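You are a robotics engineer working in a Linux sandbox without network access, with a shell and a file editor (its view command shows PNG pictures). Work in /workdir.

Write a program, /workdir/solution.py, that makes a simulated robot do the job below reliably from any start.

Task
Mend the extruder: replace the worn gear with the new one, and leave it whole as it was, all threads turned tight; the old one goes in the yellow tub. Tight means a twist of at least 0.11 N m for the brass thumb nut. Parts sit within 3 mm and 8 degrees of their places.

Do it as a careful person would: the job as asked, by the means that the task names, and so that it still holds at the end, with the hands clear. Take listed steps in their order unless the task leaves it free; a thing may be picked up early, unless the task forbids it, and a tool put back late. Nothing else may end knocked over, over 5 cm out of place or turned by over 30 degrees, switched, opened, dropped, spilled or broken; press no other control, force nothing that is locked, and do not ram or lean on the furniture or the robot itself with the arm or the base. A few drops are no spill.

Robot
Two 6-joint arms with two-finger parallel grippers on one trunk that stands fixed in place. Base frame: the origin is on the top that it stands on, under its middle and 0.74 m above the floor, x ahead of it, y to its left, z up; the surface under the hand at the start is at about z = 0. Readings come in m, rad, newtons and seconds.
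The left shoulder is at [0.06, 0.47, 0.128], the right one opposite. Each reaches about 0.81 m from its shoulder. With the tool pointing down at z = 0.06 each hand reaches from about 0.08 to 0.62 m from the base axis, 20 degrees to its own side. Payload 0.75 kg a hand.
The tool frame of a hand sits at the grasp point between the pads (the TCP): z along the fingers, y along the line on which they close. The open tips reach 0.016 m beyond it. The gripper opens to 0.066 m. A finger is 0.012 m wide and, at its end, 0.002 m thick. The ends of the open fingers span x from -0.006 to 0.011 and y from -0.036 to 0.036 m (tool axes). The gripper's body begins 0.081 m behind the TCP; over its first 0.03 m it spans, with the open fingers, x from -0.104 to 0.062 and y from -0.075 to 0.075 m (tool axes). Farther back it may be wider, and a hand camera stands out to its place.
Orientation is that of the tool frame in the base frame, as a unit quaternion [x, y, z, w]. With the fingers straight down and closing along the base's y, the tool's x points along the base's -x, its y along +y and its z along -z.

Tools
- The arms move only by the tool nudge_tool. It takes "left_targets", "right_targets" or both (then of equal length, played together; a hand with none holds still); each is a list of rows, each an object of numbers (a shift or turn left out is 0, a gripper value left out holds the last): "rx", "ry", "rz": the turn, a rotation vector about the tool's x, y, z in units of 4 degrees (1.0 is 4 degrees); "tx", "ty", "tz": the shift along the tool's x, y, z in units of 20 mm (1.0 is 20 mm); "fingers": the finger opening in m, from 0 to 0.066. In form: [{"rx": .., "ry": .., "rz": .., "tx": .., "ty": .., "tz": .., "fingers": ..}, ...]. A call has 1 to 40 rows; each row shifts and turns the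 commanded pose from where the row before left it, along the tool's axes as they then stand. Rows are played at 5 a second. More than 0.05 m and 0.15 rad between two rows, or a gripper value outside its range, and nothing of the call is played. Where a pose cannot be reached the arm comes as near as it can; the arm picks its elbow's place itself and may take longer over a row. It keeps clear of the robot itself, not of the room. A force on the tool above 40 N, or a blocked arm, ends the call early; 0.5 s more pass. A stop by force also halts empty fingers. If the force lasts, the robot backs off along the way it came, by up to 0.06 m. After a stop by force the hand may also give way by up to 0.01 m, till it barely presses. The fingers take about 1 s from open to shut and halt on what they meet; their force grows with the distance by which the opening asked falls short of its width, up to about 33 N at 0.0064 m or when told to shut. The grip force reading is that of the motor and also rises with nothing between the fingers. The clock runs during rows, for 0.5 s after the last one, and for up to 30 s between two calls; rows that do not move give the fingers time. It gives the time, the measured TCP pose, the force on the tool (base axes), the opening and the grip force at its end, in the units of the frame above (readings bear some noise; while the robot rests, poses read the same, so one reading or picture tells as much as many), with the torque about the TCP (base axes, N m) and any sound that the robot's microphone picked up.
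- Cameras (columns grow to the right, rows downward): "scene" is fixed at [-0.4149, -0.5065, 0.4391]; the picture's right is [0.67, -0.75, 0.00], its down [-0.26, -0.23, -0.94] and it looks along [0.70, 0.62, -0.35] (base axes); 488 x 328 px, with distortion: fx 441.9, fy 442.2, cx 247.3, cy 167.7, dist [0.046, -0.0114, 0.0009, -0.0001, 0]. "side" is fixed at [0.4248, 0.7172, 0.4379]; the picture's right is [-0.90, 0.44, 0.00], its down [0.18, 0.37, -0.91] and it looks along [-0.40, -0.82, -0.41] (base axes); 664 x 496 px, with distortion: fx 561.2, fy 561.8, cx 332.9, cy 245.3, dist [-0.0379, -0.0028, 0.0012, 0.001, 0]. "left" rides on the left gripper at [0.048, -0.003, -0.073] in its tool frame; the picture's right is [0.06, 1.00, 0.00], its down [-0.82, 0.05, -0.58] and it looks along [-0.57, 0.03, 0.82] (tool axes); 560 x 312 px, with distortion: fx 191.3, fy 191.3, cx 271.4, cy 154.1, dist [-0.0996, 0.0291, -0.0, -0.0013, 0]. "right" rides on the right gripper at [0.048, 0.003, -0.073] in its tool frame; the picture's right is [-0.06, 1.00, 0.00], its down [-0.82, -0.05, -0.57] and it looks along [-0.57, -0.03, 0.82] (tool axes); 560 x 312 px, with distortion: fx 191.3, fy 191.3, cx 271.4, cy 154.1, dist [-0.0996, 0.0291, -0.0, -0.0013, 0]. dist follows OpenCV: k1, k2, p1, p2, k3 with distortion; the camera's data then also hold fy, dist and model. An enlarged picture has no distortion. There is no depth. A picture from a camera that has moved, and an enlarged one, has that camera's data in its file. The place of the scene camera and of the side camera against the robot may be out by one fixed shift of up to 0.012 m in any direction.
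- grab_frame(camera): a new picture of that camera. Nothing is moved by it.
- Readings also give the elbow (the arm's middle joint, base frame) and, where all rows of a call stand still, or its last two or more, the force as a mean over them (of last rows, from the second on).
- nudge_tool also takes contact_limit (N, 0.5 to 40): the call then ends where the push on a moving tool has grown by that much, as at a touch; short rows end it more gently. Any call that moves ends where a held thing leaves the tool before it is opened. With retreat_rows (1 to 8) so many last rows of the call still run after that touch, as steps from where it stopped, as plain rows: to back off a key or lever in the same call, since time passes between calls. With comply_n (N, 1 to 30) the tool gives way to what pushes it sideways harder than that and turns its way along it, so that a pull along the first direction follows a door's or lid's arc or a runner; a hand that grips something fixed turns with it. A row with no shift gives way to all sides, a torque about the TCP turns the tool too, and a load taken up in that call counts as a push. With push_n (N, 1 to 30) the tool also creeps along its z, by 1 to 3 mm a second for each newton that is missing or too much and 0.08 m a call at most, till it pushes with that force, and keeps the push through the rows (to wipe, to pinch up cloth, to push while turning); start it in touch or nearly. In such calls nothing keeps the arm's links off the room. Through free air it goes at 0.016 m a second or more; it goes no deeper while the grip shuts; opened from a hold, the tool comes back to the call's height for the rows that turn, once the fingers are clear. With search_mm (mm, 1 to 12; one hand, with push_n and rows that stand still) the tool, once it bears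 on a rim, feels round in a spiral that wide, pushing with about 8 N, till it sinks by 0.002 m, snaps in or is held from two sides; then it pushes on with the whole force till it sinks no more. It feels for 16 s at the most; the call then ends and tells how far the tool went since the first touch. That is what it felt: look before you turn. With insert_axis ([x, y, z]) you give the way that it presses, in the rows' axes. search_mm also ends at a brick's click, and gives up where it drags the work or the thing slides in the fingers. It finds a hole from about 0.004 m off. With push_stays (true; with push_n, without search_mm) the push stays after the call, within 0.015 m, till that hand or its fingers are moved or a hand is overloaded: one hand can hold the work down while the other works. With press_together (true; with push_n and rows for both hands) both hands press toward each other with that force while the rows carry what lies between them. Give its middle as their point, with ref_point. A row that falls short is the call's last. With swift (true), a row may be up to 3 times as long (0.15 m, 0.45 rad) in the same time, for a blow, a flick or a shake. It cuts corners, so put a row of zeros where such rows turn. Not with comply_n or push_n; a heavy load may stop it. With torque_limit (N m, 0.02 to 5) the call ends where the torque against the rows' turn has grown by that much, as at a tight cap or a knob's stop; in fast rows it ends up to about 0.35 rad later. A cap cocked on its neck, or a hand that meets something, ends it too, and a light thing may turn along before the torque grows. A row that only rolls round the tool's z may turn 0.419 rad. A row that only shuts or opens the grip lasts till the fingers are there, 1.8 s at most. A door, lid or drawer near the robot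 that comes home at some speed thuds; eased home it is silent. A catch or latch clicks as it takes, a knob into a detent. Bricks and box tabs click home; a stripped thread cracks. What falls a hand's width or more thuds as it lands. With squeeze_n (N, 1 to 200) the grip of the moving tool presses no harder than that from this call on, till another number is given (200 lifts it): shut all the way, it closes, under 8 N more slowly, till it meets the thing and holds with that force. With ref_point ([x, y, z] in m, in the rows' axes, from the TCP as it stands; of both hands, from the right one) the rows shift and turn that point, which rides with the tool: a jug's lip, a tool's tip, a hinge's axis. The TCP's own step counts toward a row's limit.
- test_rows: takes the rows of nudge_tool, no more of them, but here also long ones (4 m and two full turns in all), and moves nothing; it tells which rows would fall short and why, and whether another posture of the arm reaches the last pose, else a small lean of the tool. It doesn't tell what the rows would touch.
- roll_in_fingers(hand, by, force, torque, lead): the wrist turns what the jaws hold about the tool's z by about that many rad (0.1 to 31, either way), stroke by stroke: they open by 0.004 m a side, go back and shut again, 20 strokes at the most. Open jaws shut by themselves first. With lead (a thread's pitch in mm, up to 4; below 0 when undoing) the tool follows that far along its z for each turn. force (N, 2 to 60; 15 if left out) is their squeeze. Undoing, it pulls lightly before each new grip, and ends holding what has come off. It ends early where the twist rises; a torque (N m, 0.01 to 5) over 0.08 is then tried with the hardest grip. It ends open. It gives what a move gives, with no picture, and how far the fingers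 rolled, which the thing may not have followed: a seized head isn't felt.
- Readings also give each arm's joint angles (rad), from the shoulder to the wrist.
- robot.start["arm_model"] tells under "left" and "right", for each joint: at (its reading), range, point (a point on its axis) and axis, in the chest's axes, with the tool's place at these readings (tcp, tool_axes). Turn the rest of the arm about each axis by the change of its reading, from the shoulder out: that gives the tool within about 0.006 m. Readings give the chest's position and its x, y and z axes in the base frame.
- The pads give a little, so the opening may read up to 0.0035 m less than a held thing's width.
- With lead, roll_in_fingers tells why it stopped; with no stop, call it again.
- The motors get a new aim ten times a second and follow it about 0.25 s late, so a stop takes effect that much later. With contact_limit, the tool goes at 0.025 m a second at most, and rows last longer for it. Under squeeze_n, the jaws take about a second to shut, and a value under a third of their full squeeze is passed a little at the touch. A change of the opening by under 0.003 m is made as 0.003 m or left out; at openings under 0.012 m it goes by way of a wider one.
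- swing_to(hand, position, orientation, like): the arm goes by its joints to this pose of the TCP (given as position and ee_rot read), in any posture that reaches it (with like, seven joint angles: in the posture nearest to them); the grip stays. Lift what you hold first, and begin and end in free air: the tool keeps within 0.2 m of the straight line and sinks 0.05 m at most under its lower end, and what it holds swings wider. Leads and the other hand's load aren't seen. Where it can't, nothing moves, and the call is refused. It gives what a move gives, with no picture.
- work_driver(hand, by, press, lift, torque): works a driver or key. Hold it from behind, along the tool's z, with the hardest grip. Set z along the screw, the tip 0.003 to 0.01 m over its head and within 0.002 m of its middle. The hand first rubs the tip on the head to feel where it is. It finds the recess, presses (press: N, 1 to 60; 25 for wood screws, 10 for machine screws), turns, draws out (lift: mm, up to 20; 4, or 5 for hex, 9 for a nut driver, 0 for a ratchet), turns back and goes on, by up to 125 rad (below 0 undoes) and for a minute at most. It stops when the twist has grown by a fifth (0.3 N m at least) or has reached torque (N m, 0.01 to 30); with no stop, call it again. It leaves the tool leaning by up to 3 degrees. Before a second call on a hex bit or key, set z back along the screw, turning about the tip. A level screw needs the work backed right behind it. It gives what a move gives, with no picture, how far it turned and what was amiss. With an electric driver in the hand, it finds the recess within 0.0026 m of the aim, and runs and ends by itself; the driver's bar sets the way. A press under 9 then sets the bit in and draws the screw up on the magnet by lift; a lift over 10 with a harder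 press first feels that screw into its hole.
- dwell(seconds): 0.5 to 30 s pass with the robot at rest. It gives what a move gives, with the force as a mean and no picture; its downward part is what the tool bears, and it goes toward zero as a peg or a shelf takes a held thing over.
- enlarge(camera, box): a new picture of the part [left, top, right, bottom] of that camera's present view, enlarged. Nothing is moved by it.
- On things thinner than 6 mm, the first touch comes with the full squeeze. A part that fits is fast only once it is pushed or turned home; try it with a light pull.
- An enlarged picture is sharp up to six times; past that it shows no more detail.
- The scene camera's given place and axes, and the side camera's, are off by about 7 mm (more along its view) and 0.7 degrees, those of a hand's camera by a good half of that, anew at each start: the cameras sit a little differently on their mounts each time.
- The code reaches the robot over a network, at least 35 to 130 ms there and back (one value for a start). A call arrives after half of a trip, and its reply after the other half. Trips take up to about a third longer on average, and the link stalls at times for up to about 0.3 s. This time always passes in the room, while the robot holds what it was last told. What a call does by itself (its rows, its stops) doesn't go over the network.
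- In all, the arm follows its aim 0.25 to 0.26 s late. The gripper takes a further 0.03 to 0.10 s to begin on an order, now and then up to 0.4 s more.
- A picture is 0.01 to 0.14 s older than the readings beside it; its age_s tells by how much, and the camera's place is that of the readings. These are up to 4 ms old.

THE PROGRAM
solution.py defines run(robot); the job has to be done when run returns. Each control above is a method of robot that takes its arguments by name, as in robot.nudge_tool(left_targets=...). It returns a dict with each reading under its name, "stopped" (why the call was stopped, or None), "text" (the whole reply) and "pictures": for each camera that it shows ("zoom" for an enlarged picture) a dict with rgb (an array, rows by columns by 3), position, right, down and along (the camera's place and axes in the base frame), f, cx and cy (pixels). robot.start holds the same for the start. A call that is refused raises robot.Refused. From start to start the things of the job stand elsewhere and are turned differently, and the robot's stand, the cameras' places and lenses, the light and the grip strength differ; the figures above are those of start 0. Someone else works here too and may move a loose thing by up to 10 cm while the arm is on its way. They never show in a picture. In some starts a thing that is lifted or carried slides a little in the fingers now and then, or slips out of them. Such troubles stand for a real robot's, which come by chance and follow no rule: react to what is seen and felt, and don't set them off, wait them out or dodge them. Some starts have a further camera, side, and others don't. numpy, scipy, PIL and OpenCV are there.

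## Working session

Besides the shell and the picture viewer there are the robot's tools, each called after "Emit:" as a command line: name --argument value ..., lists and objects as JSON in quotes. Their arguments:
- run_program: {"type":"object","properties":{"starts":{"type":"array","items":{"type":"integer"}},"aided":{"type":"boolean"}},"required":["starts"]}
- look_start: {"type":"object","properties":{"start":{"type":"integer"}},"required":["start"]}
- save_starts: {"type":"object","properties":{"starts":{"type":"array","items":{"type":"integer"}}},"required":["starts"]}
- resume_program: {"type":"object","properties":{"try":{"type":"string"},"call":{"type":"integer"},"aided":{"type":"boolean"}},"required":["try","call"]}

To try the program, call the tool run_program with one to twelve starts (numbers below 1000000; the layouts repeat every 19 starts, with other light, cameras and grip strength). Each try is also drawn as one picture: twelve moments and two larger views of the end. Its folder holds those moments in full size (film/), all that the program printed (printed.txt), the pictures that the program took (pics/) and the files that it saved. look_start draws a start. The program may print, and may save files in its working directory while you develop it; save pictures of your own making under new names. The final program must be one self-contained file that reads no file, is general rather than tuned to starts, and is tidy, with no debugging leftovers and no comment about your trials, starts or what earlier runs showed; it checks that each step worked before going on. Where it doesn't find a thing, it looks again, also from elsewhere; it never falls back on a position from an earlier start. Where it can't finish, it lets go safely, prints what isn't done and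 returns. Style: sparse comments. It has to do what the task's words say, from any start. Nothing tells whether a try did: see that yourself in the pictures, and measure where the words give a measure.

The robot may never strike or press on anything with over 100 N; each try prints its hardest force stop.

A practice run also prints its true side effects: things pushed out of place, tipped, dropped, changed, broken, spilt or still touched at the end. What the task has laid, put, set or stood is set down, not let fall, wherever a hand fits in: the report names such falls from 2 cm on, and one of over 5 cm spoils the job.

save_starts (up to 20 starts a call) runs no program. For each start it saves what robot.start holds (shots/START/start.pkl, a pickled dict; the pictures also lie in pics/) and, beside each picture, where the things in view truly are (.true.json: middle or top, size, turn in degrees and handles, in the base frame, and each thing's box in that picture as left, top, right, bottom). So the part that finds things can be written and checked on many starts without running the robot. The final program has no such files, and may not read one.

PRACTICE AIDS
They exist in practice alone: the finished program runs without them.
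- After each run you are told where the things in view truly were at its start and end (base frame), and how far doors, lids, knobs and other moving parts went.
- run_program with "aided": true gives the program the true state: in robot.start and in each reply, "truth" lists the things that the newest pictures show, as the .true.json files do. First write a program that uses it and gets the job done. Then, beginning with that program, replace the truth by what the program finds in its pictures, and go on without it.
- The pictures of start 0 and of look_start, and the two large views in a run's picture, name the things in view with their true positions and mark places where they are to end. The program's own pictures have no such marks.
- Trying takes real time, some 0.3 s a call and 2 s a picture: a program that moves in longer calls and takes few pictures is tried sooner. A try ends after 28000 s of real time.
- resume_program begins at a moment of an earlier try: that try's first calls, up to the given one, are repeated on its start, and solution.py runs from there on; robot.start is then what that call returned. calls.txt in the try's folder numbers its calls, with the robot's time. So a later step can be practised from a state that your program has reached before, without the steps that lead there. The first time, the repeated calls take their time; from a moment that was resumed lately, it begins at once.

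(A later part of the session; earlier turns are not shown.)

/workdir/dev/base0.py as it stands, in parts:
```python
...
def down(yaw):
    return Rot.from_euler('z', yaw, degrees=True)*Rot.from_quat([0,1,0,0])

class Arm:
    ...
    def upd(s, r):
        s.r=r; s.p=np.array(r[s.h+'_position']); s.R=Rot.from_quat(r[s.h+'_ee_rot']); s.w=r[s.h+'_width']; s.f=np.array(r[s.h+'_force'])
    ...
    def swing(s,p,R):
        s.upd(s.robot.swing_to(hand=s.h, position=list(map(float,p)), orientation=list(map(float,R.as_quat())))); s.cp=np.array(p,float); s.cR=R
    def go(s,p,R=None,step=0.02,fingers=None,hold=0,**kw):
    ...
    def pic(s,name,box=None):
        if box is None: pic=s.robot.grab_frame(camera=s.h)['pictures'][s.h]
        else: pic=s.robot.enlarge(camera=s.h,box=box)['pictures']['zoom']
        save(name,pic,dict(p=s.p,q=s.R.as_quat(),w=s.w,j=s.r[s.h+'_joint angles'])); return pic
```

Emit:
run_program --starts '[4,7]' --aided true

```text
start 4: the program ran to its end; ended at 121 s after 112 calls; force stops 0; side effects: none; picture: runs/005_start4/film.png
truly, at the start (base frame, m): extruder motor middle [0.214, -0.04, 0.053], turned -102.0 degrees; idler lever middle [0.203, -0.053, 0.06], turned -102.0 degrees; aluminium spacer middle [0.202, -0.021, 0.06], turned -102.0 degrees; heat sink middle [0.214, -0.04, 0.076], turned -102.0 degrees; cooling fan middle [0.214, -0.04, 0.087], turned -102.0 degrees; fan guard middle [0.214, -0.04, 0.095], turned -102.0 degrees; new gear middle [0.289, 0.274, 0.012], turned -80.0 degrees; brass thumb nut middle [0.202, -0.021, 0.104], turned -102.0 degrees; brass thumb nut middle [0.226, -0.058, 0.104], turned -102.0 degrees; worn gear middle [0.214, -0.04, 0.06], turned -102.0 degrees; yellow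 tub top [0.245, -0.247, 0.004], turned -95.0 degrees; yellow tub middle [0.245, -0.247, 0.015], turned -95.0 degrees; extruder leaflet middle [0.49, -0.031, 0.133], turned -88.0 degrees; spare part dish middle [0.289, 0.274, 0.006], turned -80.0 degrees; teal t-shirt middle [0.407, -0.552, 0.048], its own corners (two of the hem, then the upper outer ends) [[0.313, -0.561, 0.007], [0.417, -0.534, 0.006], [0.326, -0.682, 0.016], [0.338, -0.493, 0.005]], the middle of its top edge [0.517, -0.585, 0.009], 12% lying open
truly, at the end (base frame, m): extruder motor middle [0.214, -0.04, 0.053], turned -102.0 degrees; idler lever middle [0.203, -0.053, 0.06], turned -102.0 degrees; aluminium spacer middle [0.202, -0.021, 0.06], turned -102.0 degrees; heat sink middle [0.214, -0.04, 0.076], turned -102.0 degrees; cooling fan middle [0.214, -0.04, 0.087], turned -102.0 degrees; fan guard middle [0.214, -0.04, 0.095], turned -102.0 degrees; new gear middle [0.289, 0.274, 0.012], turned -80.0 degrees; brass thumb nut middle [0.202, -0.021, 0.104], turned -102.0 degrees; brass thumb nut middle [0.226, -0.058, 0.104], turned -102.0 degrees; worn gear middle [0.214, -0.04, 0.06], turned -102.0 degrees; yellow tub top [0.245, -0.247, 0.004], turned -95.0 degrees; yellow tub middle [0.245, -0.247, 0.015], turned -95.0 degrees; extruder leaflet middle [0.49, -0.031, 0.133], turned -88.0 degrees; spare part dish middle [0.289, 0.274, 0.006], turned -80.0 degrees
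]
 t 71.7 p [0.0301 0.2011 0.0482] err mm [ 0.1  1.1 -1.8] deg [0.26 0.02 0.26] f [-1.3 -1.9  3.4] w 0.054 stop None []
 t 74.2 p [0.0301 0.2021 0.0473] err mm [ 0.1  2.1 -2.7] deg [ 0.67 -0.01 -0.1 ] f [-0.7  0.7  2.5] w 0.0419 stop None []
 t 76.7 p [0.0297 0.2019 0.0471] err mm [-0.3  1.9 -2.9] deg [ 0.45  0.13 -0.25] f [-1.6  0.3  1.9] w 0.0301 stop None []
 t 79.1 p [0.0309 0.2019 0.0469] err mm [ 0.9  1.9 -3.1] deg [ 0.43 -0.28  0.26] f [0.4 1.  1. ] w 0.02 stop None []
 t 81.5 p [0.0304 0.202  0.0468] err mm [ 0.4  2.  -3.2] deg [ 0.57 -0.07  0.26] f [-0.1  1.8  1.8] w 0.0 stop None []
 t 90.1 p [ 0.207  -0.0436  0.1321] err mm [ -7.   -3.6 -17.9] deg [ 1.78  0.5  -0.74] f [  3.4 -21.8   5.2] w 0.0661 stop None []
 t 92.2 p [ 0.2122 -0.0396  0.1298] err mm [ -1.8   0.4 -20.2] deg [2.38 0.53 0.03] f [ 2.3 -8.7 -1.4] w 0.0661 stop None []
 t 94.4 p [ 0.2115 -0.0384  0.1297] err mm [ -2.5   1.6 -20.3] deg [2.61 0.78 0.23] f [ 1.8 -6.9 -1.3] w 0.0661 stop None []
 t 96.5 p [ 0.2127 -0.0388  0.1304] err mm [ -1.3   1.2 -19.6] deg [2.26 0.43 0.35] f [-0.6  0.3 -3.7] w 0.0661 stop None []
 t 98.8 p [ 0.2121 -0.0383  0.1334] err mm [ -1.9   1.7 -16.6] deg [ 2.34  0.57 -0.43] f [ 1.3 -2.9 -1.2] w 0.0661 stop None []
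 t 102.4 p [ 0.1963 -0.0459  0.1329] err mm [-17.7  -5.9 -17.1] deg [ 1.26  1.02 -4.79] f [  1.5 -15.1   0.7] w 0.0661 stop None []
 t 104.3 p [ 0.1684 -0.0547  0.1326] err mm [-45.6 -14.7 -17.4] deg [  0.56   1.38 -32.65] f [-0.3  2.  -0.7] w 0.0661 stop stopped in row 7 (left hand): the arm was blocked (hand on the other arm); the commanded pose is now the measured one []
 t 106.7 p [ 0.142  -0.065   0.1319] err mm [-72.  -25.  -18.1] deg [ -0.84   0.85 -54.57] f [-1.3  2.3 -0.9] w 0.0661 stop stopped in row 7 (left hand): the arm was blocked (hand on the other arm); the commanded pose is now the measured one []
 t 109.3 p [ 0.1349 -0.0742  0.131 ] err mm [-79.1 -34.2 -19. ] deg [ -2.21  -1.28 -64.78] f [-1.3  3.2 -0.7] w 0.0661 stop stopped in row 7 (left hand): the arm was blocked (forearm on the other arm); the commanded pose is now the measured one []
 t 111.3 p [ 0.1328 -0.075   0.1305] err mm [-81.2 -35.  -19.5] deg [ -2.49  -1.35 -75.07] f [ 0.7 -1.2 -0.7] w 0.0661 stop None []
 t 114.9 p [ 0.1339 -0.0737  0.1297] err mm [-80.1 -33.7 -20.3] deg [ -1.95  -1.11 -74.21] f [-0.7  5.5 -1.7] w 0.0661 stop None []
 t 118.5 p [ 0.1336 -0.0753  0.1316] err mm [-80.4 -35.3 -18.4] deg [ -2.51  -1.47 -74.34] f [-0.8  3.8 -1.3] w 0.0661 stop None []

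start 7: the program ran to its end; ended at 121 s after 112 calls; force stops 0; side effects: none; picture: runs/005_start7/film.png
truly, at the start (base frame, m): extruder motor middle [0.206, 0.009, 0.053], turned -80.0 degrees; idler lever middle [0.201, -0.008, 0.06], turned -80.0 degrees; aluminium spacer middle [0.188, 0.022, 0.06], turned -80.0 degrees; heat sink middle [0.206, 0.009, 0.076], turned -80.0 degrees; cooling fan middle [0.206, 0.009, 0.087], turned -80.0 degrees; fan guard middle [0.206, 0.009, 0.095], turned -80.0 degrees; new gear middle [0.219, 0.229, 0.012], turned -123.0 degrees; brass thumb nut middle [0.188, 0.022, 0.104], turned -80.0 degrees; brass thumb nut middle [0.224, -0.003, 0.104], turned -80.0 degrees; worn gear middle [0.206, 0.009, 0.06], turned -80.0 degrees; yellow tub top [0.24, -0.193, 0.004], turned -87.0 degrees; yellow tub middle [0.24, -0.193, 0.015], turned -87.0 degrees; extruder leaflet middle [0.5, -0.042, 0.133], turned -87.0 degrees; spare part dish middle [0.219, 0.229, 0.006], turned -123.0 degrees; teal t-shirt middle [0.407, -0.502, 0.048], its own corners (two of the hem, then the upper outer ends) [[0.313, -0.511, 0.007], [0.417, -0.484, 0.006], [0.326, -0.632, 0.016], [0.338, -0.443, 0.005]], the middle of its top edge [0.517, -0.535, 0.009], 12% lying open; wash basket middle [0.415, -0.525, 0.043], turned -90.0 degrees
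truly, at the end (base frame, m): extruder motor middle [0.206, 0.009, 0.053], turned -80.0 degrees; idler lever middle [0.201, -0.008, 0.06], turned -80.0 degrees; aluminium spacer middle [0.188, 0.022, 0.06], turned -80.0 degrees; heat sink middle [0.206, 0.009, 0.076], turned -80.0 degrees; cooling fan middle [0.206, 0.009, 0.087], turned -80.0 degrees; fan guard middle [0.206, 0.009, 0.095], turned -80.0 degrees; new gear middle [0.219, 0.229, 0.012], turned -123.0 degrees; brass thumb nut middle [0.188, 0.022, 0.104], turned -80.0 degrees; brass thumb nut middle [0.224, -0.003, 0.104], turned -80.0 degrees; worn gear middle [0.206, 0.009, 0.06], turned -80.0 degrees; extruder leaflet middle [0.5, -0.042, 0.133], turned -87.0 degrees; yellow tub middle [0.24, -0.193, 0.015], turned -87.0 degrees; spare part dish middle [0.219, 0.229, 0.006], turned -123.0 degrees
] deg [-0.83  1.65 67.14] f [-0.4 -1.1 -0.3] w 0.0659 stop None []
 t 58.9 p [0.2055 0.0062 0.1382] err mm [ -0.5  -2.8 -11.8] deg [-0.88  1.75 67.24] f [-2.4 -4.6 -0.7] w 0.0659 stop None []
 t 69.0 p [0.0307 0.1996 0.051 ] err mm [ 0.7 -0.4  1. ] deg [ 0.2   0.11 -0.1 ] f [ 0.9 -1.8  3.6] w 0.0659 stop None []
 t 70.9 p [0.0307 0.1999 0.0494] err mm [ 0.7 -0.1 -0.6] deg [ 0.2   0.11 -0.1 ] f [-0.7 -2.3  3.8] w 0.0659 stop None []
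 t 73.4 p [0.0306 0.2013 0.0487] err mm [ 0.6  1.3 -1.3] deg [ 0.61  0.09 -0.1 ] f [0.9 1.5 1.4] w 0.054 stop None []
 t 75.9 p [0.0305 0.2009 0.0485] err mm [ 0.5  0.9 -1.5] deg [ 0.51  0.03 -0.16] f [ 1.3 -0.4  1.9] w 0.042 stop None []
 t 78.4 p [0.0305 0.2006 0.0483] err mm [ 0.5  0.6 -1.7] deg [ 0.41 -0.03 -0.1 ] f [ 1.2 -1.3  3.5] w 0.03 stop None []
 t 80.9 p [0.0314 0.2015 0.0483] err mm [ 1.4  1.5 -1.7] deg [ 0.53 -0.23  0.  ] f [1.5 2.7 0.2] w 0.02 stop None []
 t 83.4 p [0.0314 0.2015 0.0482] err mm [ 1.4  1.5 -1.8] deg [ 0.53 -0.23  0.  ] f [1.6 0.  1. ] w 0.0 stop None []
 t 91.5 p [0.2026 0.0096 0.1432] err mm [-3.4  0.6 -6.8] deg [ 1.12  0.33 -0.13] f [ 1.1 -5.3  3.8] w 0.0659 stop None []
 t 93.7 p [0.203  0.0088 0.1424] err mm [-3.  -0.2 -7.6] deg [0.94 0.31 0.09] f [ 0.5 -4.6  3.7] w 0.0659 stop None []
 t 95.9 p [0.2034 0.0093 0.1419] err mm [-2.6  0.3 -8.1] deg [0.95 0.25 0.14] f [-0.3 -1.5  1.5] w 0.0659 stop None []
 t 98.1 p [0.2036 0.0098 0.1406] err mm [-2.4  0.8 -9.4] deg [0.97 0.37 0.44] f [-0.7  2.2 -0.2] w 0.0659 stop None []
 t 100.4 p [0.2032 0.0108 0.1407] err mm [-2.8  1.8 -9.3] deg [ 1.34  0.52 -0.92] f [-1.1  3.8 -1.1] w 0.0659 stop None []
 t 104.0 p [0.2035 0.0099 0.1409] err mm [-2.5  0.9 -9.1] deg [ 1.11  0.44 -0.94] f [-1.1  1.6  0.8] w 0.0659 stop None []
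 t 106.2 p [0.204  0.0112 0.1411] err mm [-2.   2.2 -8.9] deg [ 1.43  0.48 -0.59] f [-2.   7.3 -1.8] w 0.0659 stop None []
 t 108.3 p [0.204  0.0098 0.141 ] err mm [-2.   0.8 -9. ] deg [ 1.18  0.51 -0.92] f [-2.  7. -2.] w 0.0659 stop None []
 t 109.4 p [0.204  0.0102 0.141 ] err mm [-2.   1.2 -9. ] deg [  1.06   1.02 -42.91] f [-2.   4.3 -0.8] w 0.0659 stop None []
 t 110.4 p [0.2049 0.0102 0.1412] err mm [-1.1  1.2 -8.8] deg [  0.51   1.44 -87.49] f [-0.3  0.1  1. ] w 0.0659 stop None []
 t 114.0 p [0.2052 0.0117 0.1409] err mm [-0.8  2.7 -9.1] deg [  0.65   1.76 -86.33] f [-3.4 11.4 -2.8] w 0.0659 stop None []
 t 117.6 p [0.2058 0.0112 0.141 ] err mm [-0.2  2.2 -9. ] deg [  0.62   1.58 -86.51] f [-2.7  3.8 -0.5] w 0.0659 stop None []
```

```bash
cd /workdir; ls -la --time-style=full-iso runs/*/film.png runs/*/solution.py | tail
```

```text
-rw-r--r-- 1 agent agent  814530 1970-01-01 00:00:00.000000000 +0000 runs/002_start0/film.png
-rw-r--r-- 1 agent agent    1194 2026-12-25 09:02:01.994845878 +0000 runs/002_start0/solution.py
-rw-r--r-- 1 agent agent  820823 1970-01-01 00:00:00.000000000 +0000 runs/003_start0/film.png
-rw-r--r-- 1 agent agent     763 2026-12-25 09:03:07.275542253 +0000 runs/003_start0/solution.py
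-rw-r--r-- 1 agent agent 1169722 1970-01-01 00:00:00.000000000 +0000 runs/004_start0/film.png
-rw-r--r-- 1 agent agent    2963 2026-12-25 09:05:10.567706430 +0000 runs/004_start0/solution.py
-rw-r--r-- 1 agent agent 1277173 1970-01-01 00:00:00.000000000 +0000 runs/005_start4/film.png
-rw-r--r-- 1 agent agent    3187 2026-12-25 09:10:17.322546754 +0000 runs/005_start4/solution.py
-rw-r--r-- 1 agent agent 1222029 1970-01-01 00:00:00.000000000 +0000 runs/005_start7/film.png
-rw-r--r-- 1 agent agent    3187 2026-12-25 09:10:15.099717769 +0000 runs/005_start7/solution.py
```

```bash
cd /workdir; head -32 runs/005_start4/printed.txt | cut -c1-220; python3 -c "
import pickle
log=pickle.load(open('runs/005_start4/log.pkl','rb'))
for h,cp,cq,r in log[:12]:
    print(r[h+'_joint angles'], [l for l in r['text'].split('\n') if not l.startswith(('left_','right_','time','chest'))])
"
```

```text
 t 9.1 p [ 0.0308 -0.2003  0.0496] err mm [ 0.8 -0.3 -0.4] deg [-0.26  0.02 -0.  ] f [0.7 2.3 3.5] w 0.0661 stop None []
 t 10.9 p [ 0.0304 -0.2003  0.0487] err mm [ 0.4 -0.3 -1.3] deg [-0.26  0.02  0.16] f [1.6 0.8 4.4] w 0.0661 stop None []
 t 13.6 p [ 0.03   -0.2017  0.0477] err mm [ 0.  -1.7 -2.3] deg [-0.61  0.09  0.1 ] f [ 1.4 -1.1  1.8] w 0.054 stop None []
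 t 16.0 p [ 0.0299 -0.2014  0.0474] err mm [-0.1 -1.4 -2.6] deg [-0.41 -0.03 -0.  ] f [1.2 4.8 1.9] w 0.0419 stop None []
 t 18.6 p [ 0.0295 -0.2009  0.0472] err mm [-0.5 -0.9 -2.8] deg [-0.31 -0.08 -0.  ] f [0.9 4.  1.8] w 0.0301 stop None []
 t 21.0 p [ 0.0297 -0.2023  0.0471] err mm [-0.3 -2.3 -2.9] deg [-0.67 -0.01 -0.  ] f [0.4 1.9 1.2] w 0.02 stop None []
 t 23.4 p [ 0.0297 -0.2025  0.047 ] err mm [-0.3 -2.5 -3. ] deg [-0.67 -0.01 -0.  ] f [0.  2.5 1.5] w 0.0 stop None []
 t 31.5 p [ 0.2139 -0.0411  0.1463] err mm [-0.1 -1.1 -3.7] deg [-0.56  0.17 -0.52] f [0.  2.3 4. ] w 0.0661 stop None []
 t 33.7 p [ 0.214  -0.0408  0.1437] err mm [ 0.  -0.8 -6.3] deg [-0.82  0.35 -0.73] f [ 0.2 -1.6  0.4] w 0.0661 stop None []
 t 35.9 p [ 0.2141 -0.0406  0.1428] err mm [ 0.1 -0.6 -7.2] deg [-0.77  0.41 -0.5 ] f [2.  5.8 2.8] w 0.0661 stop None []
 t 38.0 p [ 0.2141 -0.0413  0.1418] err mm [ 0.1 -1.3 -8.2] deg [-0.96  0.39 -0.64] f [0.5 2.1 0.9] w 0.0661 stop None []
 t 40.2 p [ 0.2136 -0.0419  0.1416] err mm [-0.4 -1.9 -8.4] deg [-1.17  0.53  0.55] f [0.8 0.4 1.1] w 0.0661 stop None []
 t 43.8 p [ 0.2136 -0.0411  0.1409] err mm [-0.4 -1.1 -9.1] deg [-0.88  0.44  0.52] f [3.1 8.1 3.4] w 0.0661 stop None []
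 t 46.0 p [ 0.2135 -0.0416  0.1409] err mm [-0.5 -1.6 -9.1] deg [-1.01  0.55  0.38] f [-0.3  0.7  0.4] w 0.0661 stop None []
 t 48.4 p [ 0.2132 -0.0429  0.1407] err mm [-0.8 -2.9 -9.3] deg [-1.4   0.64  0.39] f [-0.7 -5.1 -0.2] w 0.0661 stop None []
 t 49.4 p [ 0.2134 -0.0424  0.1408] err mm [-0.6 -2.4 -9.2] deg [-0.93  1.07 42.2 ] f [ 0.2  0.3 -0.3] w 0.0661 stop None []
 t 50.4 p [ 0.2135 -0.0424  0.1408] err mm [-0.5 -2.4 -9.2] deg [-0.48  1.45 87.04] f [-1.8 -4.1 -0.7] w 0.0661 stop None []
 t 53.9 p [ 0.2141 -0.0422  0.1411] err mm [ 0.1 -2.2 -8.9] deg [-0.38  1.48 86.24] f [-0.2  1.5  1.4] w 0.0661 stop None []
 t 57.5 p [ 0.2144 -0.0426  0.1411] err mm [ 0.4 -2.6 -8.9] deg [-0.5   1.32 85.99] f [-2.  -2.4  0.1] w 0.0661 stop None []
 t 67.4 p [0.0304 0.2007 0.0493] err mm [ 0.4  0.7 -0.7] deg [ 0.21 -0.14  0.26] f [ 1.5 -1.9  3.3] w 0.0661 stop None []
 t 69.2 p [0.0305 0.2009 0.0484] err mm [ 0.5  0.9 -1.6] deg [ 0.21 -0.14  0.26] f [ 1.4 -0.6  4.2] w 0.0661 stop None []
 t 71.7 p [0.0301 0.2011 0.0482] err mm [ 0.1  1.1 -1.8] deg [0.26 0.02 0.26] f [-1.3 -1.9  3.4] w 0.054 stop None []
 t 74.2 p [0.0301 0.2021 0.0473] err mm [ 0.1  2.1 -2.7] deg [ 0.67 -0.01 -0.1 ] f [-0.7  0.7  2.5] w 0.0419 stop None []
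 t 76.7 p [0.0297 0.2019 0.0471] err mm [-0.3  1.9 -2.9] deg [ 0.45  0.13 -0.25] f [-1.6  0.3  1.9] w 0.0301 stop None []
 t 79.1 p [0.0309 0.2019 0.0469] err mm [ 0.9  1.9 -3.1] deg [ 0.43 -0.28  0.26] f [0.4 1.  1. ] w 0.02 stop None []
 t 81.5 p [0.0304 0.202  0.0468] err mm [ 0.4  2.  -3.2] deg [ 0.57 -0.07  0.26] f [-0.1  1.8  1.8] w 0.0 stop None []
 t 90.1 p [ 0.207  -0.0436  0.1321] err mm [ -7.   -3.6 -17.9] deg [ 1.78  0.5  -0.74] f [  3.4 -21.8   5.2] w 0.0661 stop None []
 t 92.2 p [ 0.2122 -0.0396  0.1298] err mm [ -1.8   0.4 -20.2] deg [2.38 0.53 0.03] f [ 2.3 -8.7 -1.4] w 0.0661 stop None []
 t 94.4 p [ 0.2115 -0.0384  0.1297] err mm [ -2.5   1.6 -20.3] deg [2.61 0.78 0.23] f [ 1.8 -6.9 -1.3] w 0.0661 stop None []
 t 96.5 p [ 0.2127 -0.0388  0.1304] err mm [ -1.3   1.2 -19.6] deg [2.26 0.43 0.35] f [-0.6  0.3 -3.7] w 0.0661 stop None []
 t 98.8 p [ 0.2121 -0.0383  0.1334] err mm [ -1.9   1.7 -16.6] deg [ 2.34  0.57 -0.43] f [ 1.3 -2.9 -1.2] w 0.0661 stop None []
 t 102.4 p [ 0.1963 -0.0459  0.1329] err mm [-17.7  -5.9 -17.1] deg [ 1.26  1.02 -4.79] f [  1.5 -15.1   0.7] w 0.0661 stop None []
[1.225, 0.358, 0.0, 1.353, 0.002, 1.442, 1.442] ["right joints allow a turn about the tool's z of: [1.571, -4.363]"]
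[1.225, 0.365, 0.0, 1.353, 0.0, 1.442, 0.661] ["right joints allow a turn about the tool's z of: [2.269, -3.665]"]
[1.225, 0.365, 0.0, 1.356, 0.002, 1.436, -0.127] ["right joints allow a turn about the tool's z of: [3.142, -2.793]"]
[1.225, 0.365, 0.0, 1.36, 0.0, 1.435, -0.911] ["right joints allow a turn about the tool's z of: [3.84, -2.094]"]
[1.225, 0.365, 0.0, 1.36, 0.002, 1.44, -0.145] ["right joints allow a turn about the tool's z of: [3.142, -2.793]"]
[1.225, 0.365, 0.0, 1.361, 0.003, 1.433, 1.426] ["right joints allow a turn about the tool's z of: [1.571, -4.363]"]
[1.225, 0.365, 0.0, 1.361, 0.002, 1.435, 2.211] ["right joints allow a turn about the tool's z of: [0.698, -5.236]"]
[1.225, 0.365, 0.0, 1.361, 0.003, 1.442, 2.998] ["right joints allow a turn about the tool's z of: [0.0, -5.934]"]
[1.225, 0.365, 0.0, 1.361, 0.002, 1.44, 3.054] ['right hand out of reach, approached as far as the arm can: row 1 (row 1: joint 6 at its end (1 is at the shoulder); short by 0.001 m and 0.052 rad)', "right joints allow a turn about the tool's z of: [0.0, -6.109]"]
[1.225, 0.365, 0.0, 1.361, 0.002, 1.44, 3.054] ['right hand out of reach, approached as far as the arm can: row 1 (row 1: joint 6 at its end (1 is at the shoulder); short by 0.001 m and 0.105 rad)', "right joints allow a turn about the tool's z of: [0.0, -6.109]"]
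[1.222, 0.365, 0.0, 1.361, 0.005, 1.438, 1.497] ["right joints allow a turn about the tool's z of: [1.571, -4.538]"]
[1.222, 0.365, 0.0, 1.36, 0.005, 1.44, -0.072] ["right joints allow a turn about the tool's z of: [3.142, -2.967]"]
```

```bash
cd /workdir; cat dev/base0.py > solution.py; cat >> solution.py <<'EOF'
def run(robot):
    tr={t['name']:t for t in robot.start['truth'] if 'centre' in t}
    c=np.array(tr['extruder motor']['centre'])*[1,1,0]; yaw=tr['extruder motor']['yaw']
    L=Arm(robot,'left'); A=Arm(robot,'right')
    L.swing([0.2,0.38,0.25],down(0))
    log=[]
    def lg(tag,pic=False):
        r=dict(A.r); r.pop('truth',None); log.append((tag,A.cp.copy(),A.cR.as_quat(),r))
        if pic: A.pic('p%03d'%(len(log)-1),[175,20,375,132])
    A.swing(c+[0,0,0.25],down(yaw+90)); lg('swing')
    A.go(c+[0,0,0.15]); lg('down',1)
    for i in range(4):
        A.upd(robot.dwell(seconds=1.5)); lg('dwell',i==3)
    for i in range(4):
        A.go(A.cp); lg('zero',i==3)
    for i in range(3):
        A.go(A.cp,hold=6); lg('zero7',i==2)
    for i in range(3):
        A.swing(A.cp,A.cR); lg('swing0',i==2)
    for i in range(4):
        A.go(A.cp+[0,0,1e-5]); lg('tiny',i==3)
    rng=np.random.default_rng(0)
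    c0=A.cp.copy(); R0=A.cR
    for i in range(40):
        A.go(c0+rng.normal(size=3)*0.003,Rot.from_rotvec(rng.normal(size=3)*0.008)*R0,hold=2); lg('rand',1)
        if i%4==0:
            A.upd(robot.dwell(seconds=1.5)); lg('dwell',1)
    for i in range(8):
        A.swing(c0+rng.normal(size=3)*0.003,Rot.from_rotvec(rng.normal(size=3)*0.008)*R0); lg('rswing',1)
    pickle.dump((log,robot.start['arm_model']),open('log.pkl','wb'))
EOF
```

```text
(no output)
```

Emit:
run_program --starts '[4,9]' --aided true

```text
start 4: the program ran to its end; ended at 115 s after 143 calls; force stops 0; side effects: none; picture: runs/006_start4/film.png
truly, at the start (base frame, m): extruder motor middle [0.214, -0.04, 0.053], turned -102.0 degrees; idler lever middle [0.203, -0.053, 0.06], turned -102.0 degrees; aluminium spacer middle [0.202, -0.021, 0.06], turned -102.0 degrees; heat sink middle [0.214, -0.04, 0.076], turned -102.0 degrees; cooling fan middle [0.214, -0.04, 0.087], turned -102.0 degrees; fan guard middle [0.214, -0.04, 0.095], turned -102.0 degrees; new gear middle [0.289, 0.274, 0.012], turned -80.0 degrees; brass thumb nut middle [0.202, -0.021, 0.104], turned -102.0 degrees; brass thumb nut middle [0.226, -0.058, 0.104], turned -102.0 degrees; worn gear middle [0.214, -0.04, 0.06], turned -102.0 degrees; yellow tub top [0.245, -0.247, 0.004], turned -95.0 degrees; yellow tub middle [0.245, -0.247, 0.015], turned -95.0 degrees; extruder leaflet middle [0.49, -0.031, 0.133], turned -88.0 degrees; spare part dish middle [0.289, 0.274, 0.006], turned -80.0 degrees; teal t-shirt middle [0.407, -0.552, 0.048], its own corners (two of the hem, then the upper outer ends) [[0.313, -0.561, 0.007], [0.417, -0.534, 0.006], [0.326, -0.682, 0.016], [0.338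, -0.493, 0.005]], the middle of its top edge [0.517, -0.585, 0.009], 12% lying open
truly, at the end (base frame, m): extruder motor middle [0.214, -0.04, 0.053], turned -102.0 degrees; idler lever middle [0.203, -0.053, 0.06], turned -102.0 degrees; aluminium spacer middle [0.202, -0.021, 0.06], turned -102.0 degrees; heat sink middle [0.214, -0.04, 0.076], turned -102.0 degrees; cooling fan middle [0.214, -0.04, 0.087], turned -102.0 degrees; fan guard middle [0.214, -0.04, 0.095], turned -102.0 degrees; new gear middle [0.289, 0.274, 0.012], turned -80.0 degrees; brass thumb nut middle [0.202, -0.021, 0.104], turned -102.0 degrees; brass thumb nut middle [0.226, -0.058, 0.104], turned -102.0 degrees; worn gear middle [0.214, -0.04, 0.06], turned -102.0 degrees; yellow tub top [0.245, -0.247, 0.004], turned -95.0 degrees; yellow tub middle [0.245, -0.247, 0.015], turned -95.0 degrees; extruder leaflet middle [0.49, -0.031, 0.133], turned -88.0 degrees; spare part dish middle [0.289, 0.274, 0.006], turned -80.0 degrees

start 9: the program crashed; ended at 2 s after 2 calls; force stops 0; side effects: none; picture: runs/006_start9/film.png
truly, at the start (base frame, m): extruder motor middle [0.195, 0.066, 0.053], turned -123.0 degrees; idler lever middle [0.18, 0.057, 0.06], turned -123.0 degrees; aluminium spacer middle [0.19, 0.087, 0.06], turned -123.0 degrees; heat sink middle [0.195, 0.066, 0.076], turned -123.0 degrees; cooling fan middle [0.195, 0.066, 0.087], turned -123.0 degrees; fan guard middle [0.195, 0.066, 0.095], turned -123.0 degrees; new gear middle [0.188, 0.273, 0.012], turned -79.0 degrees; brass thumb nut middle [0.19, 0.087, 0.104], turned -123.0 degrees; brass thumb nut middle [0.2, 0.044, 0.104], turned -123.0 degrees; worn gear middle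 [0.195, 0.066, 0.06], turned -123.0 degrees; extruder leaflet middle [0.392, 0.04, 0.133], turned -89.0 degrees; spare part dish middle [0.188, 0.273, 0.006], turned -79.0 degrees; yellow tub middle [0.178, -0.26, 0.015], turned -103.0 degrees
truly, at the end (base frame, m): extruder motor middle [0.195, 0.066, 0.053], turned -123.0 degrees; idler lever middle [0.18, 0.057, 0.06], turned -123.0 degrees; aluminium spacer middle [0.19, 0.087, 0.06], turned -123.0 degrees; heat sink middle [0.195, 0.066, 0.076], turned -123.0 degrees; cooling fan middle [0.195, 0.066, 0.087], turned -123.0 degrees; fan guard middle [0.195, 0.066, 0.095], turned -123.0 degrees; new gear middle [0.188, 0.273, 0.012], turned -79.0 degrees; brass thumb nut middle [0.19, 0.087, 0.104], turned -123.0 degrees; brass thumb nut middle [0.2, 0.044, 0.104], turned -123.0 degrees; worn gear middle [0.195, 0.066, 0.06], turned -123.0 degrees; extruder leaflet middle [0.392, 0.04, 0.133], turned -89.0 degrees; spare part dish middle [0.188, 0.273, 0.006], turned -79.0 degrees; yellow tub middle [0.178, -0.26, 0.015], turned -103.0 degrees
Traceback (most recent call last):
  File "solution.py", line 49, in run
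    A.swing(c+[0,0,0.25],down(yaw+90)); lg('swing')
    ~~~~~~~^^^^^^^^^^^^^^^^^^^^^^^^^^^
  File "solution.py", line 21, in swing
    s.upd(s.robot.swing_to(hand=s.h, position=list(map(float,p)), orientation=list(map(float,R.as_quat())))); s.cp=np.array(p,float); s.cR=R
          ~~~~~~~~~~~~~~~~^^^^^^^^^^^^^^^^^^^^^^^^^^^^^^^^^^^^^^^^^^^^^^^^^^^^^^^^^^^^^^^^^^^^^^^^^^^^^^^^^
Refused: it found no way there; nothing moved
```

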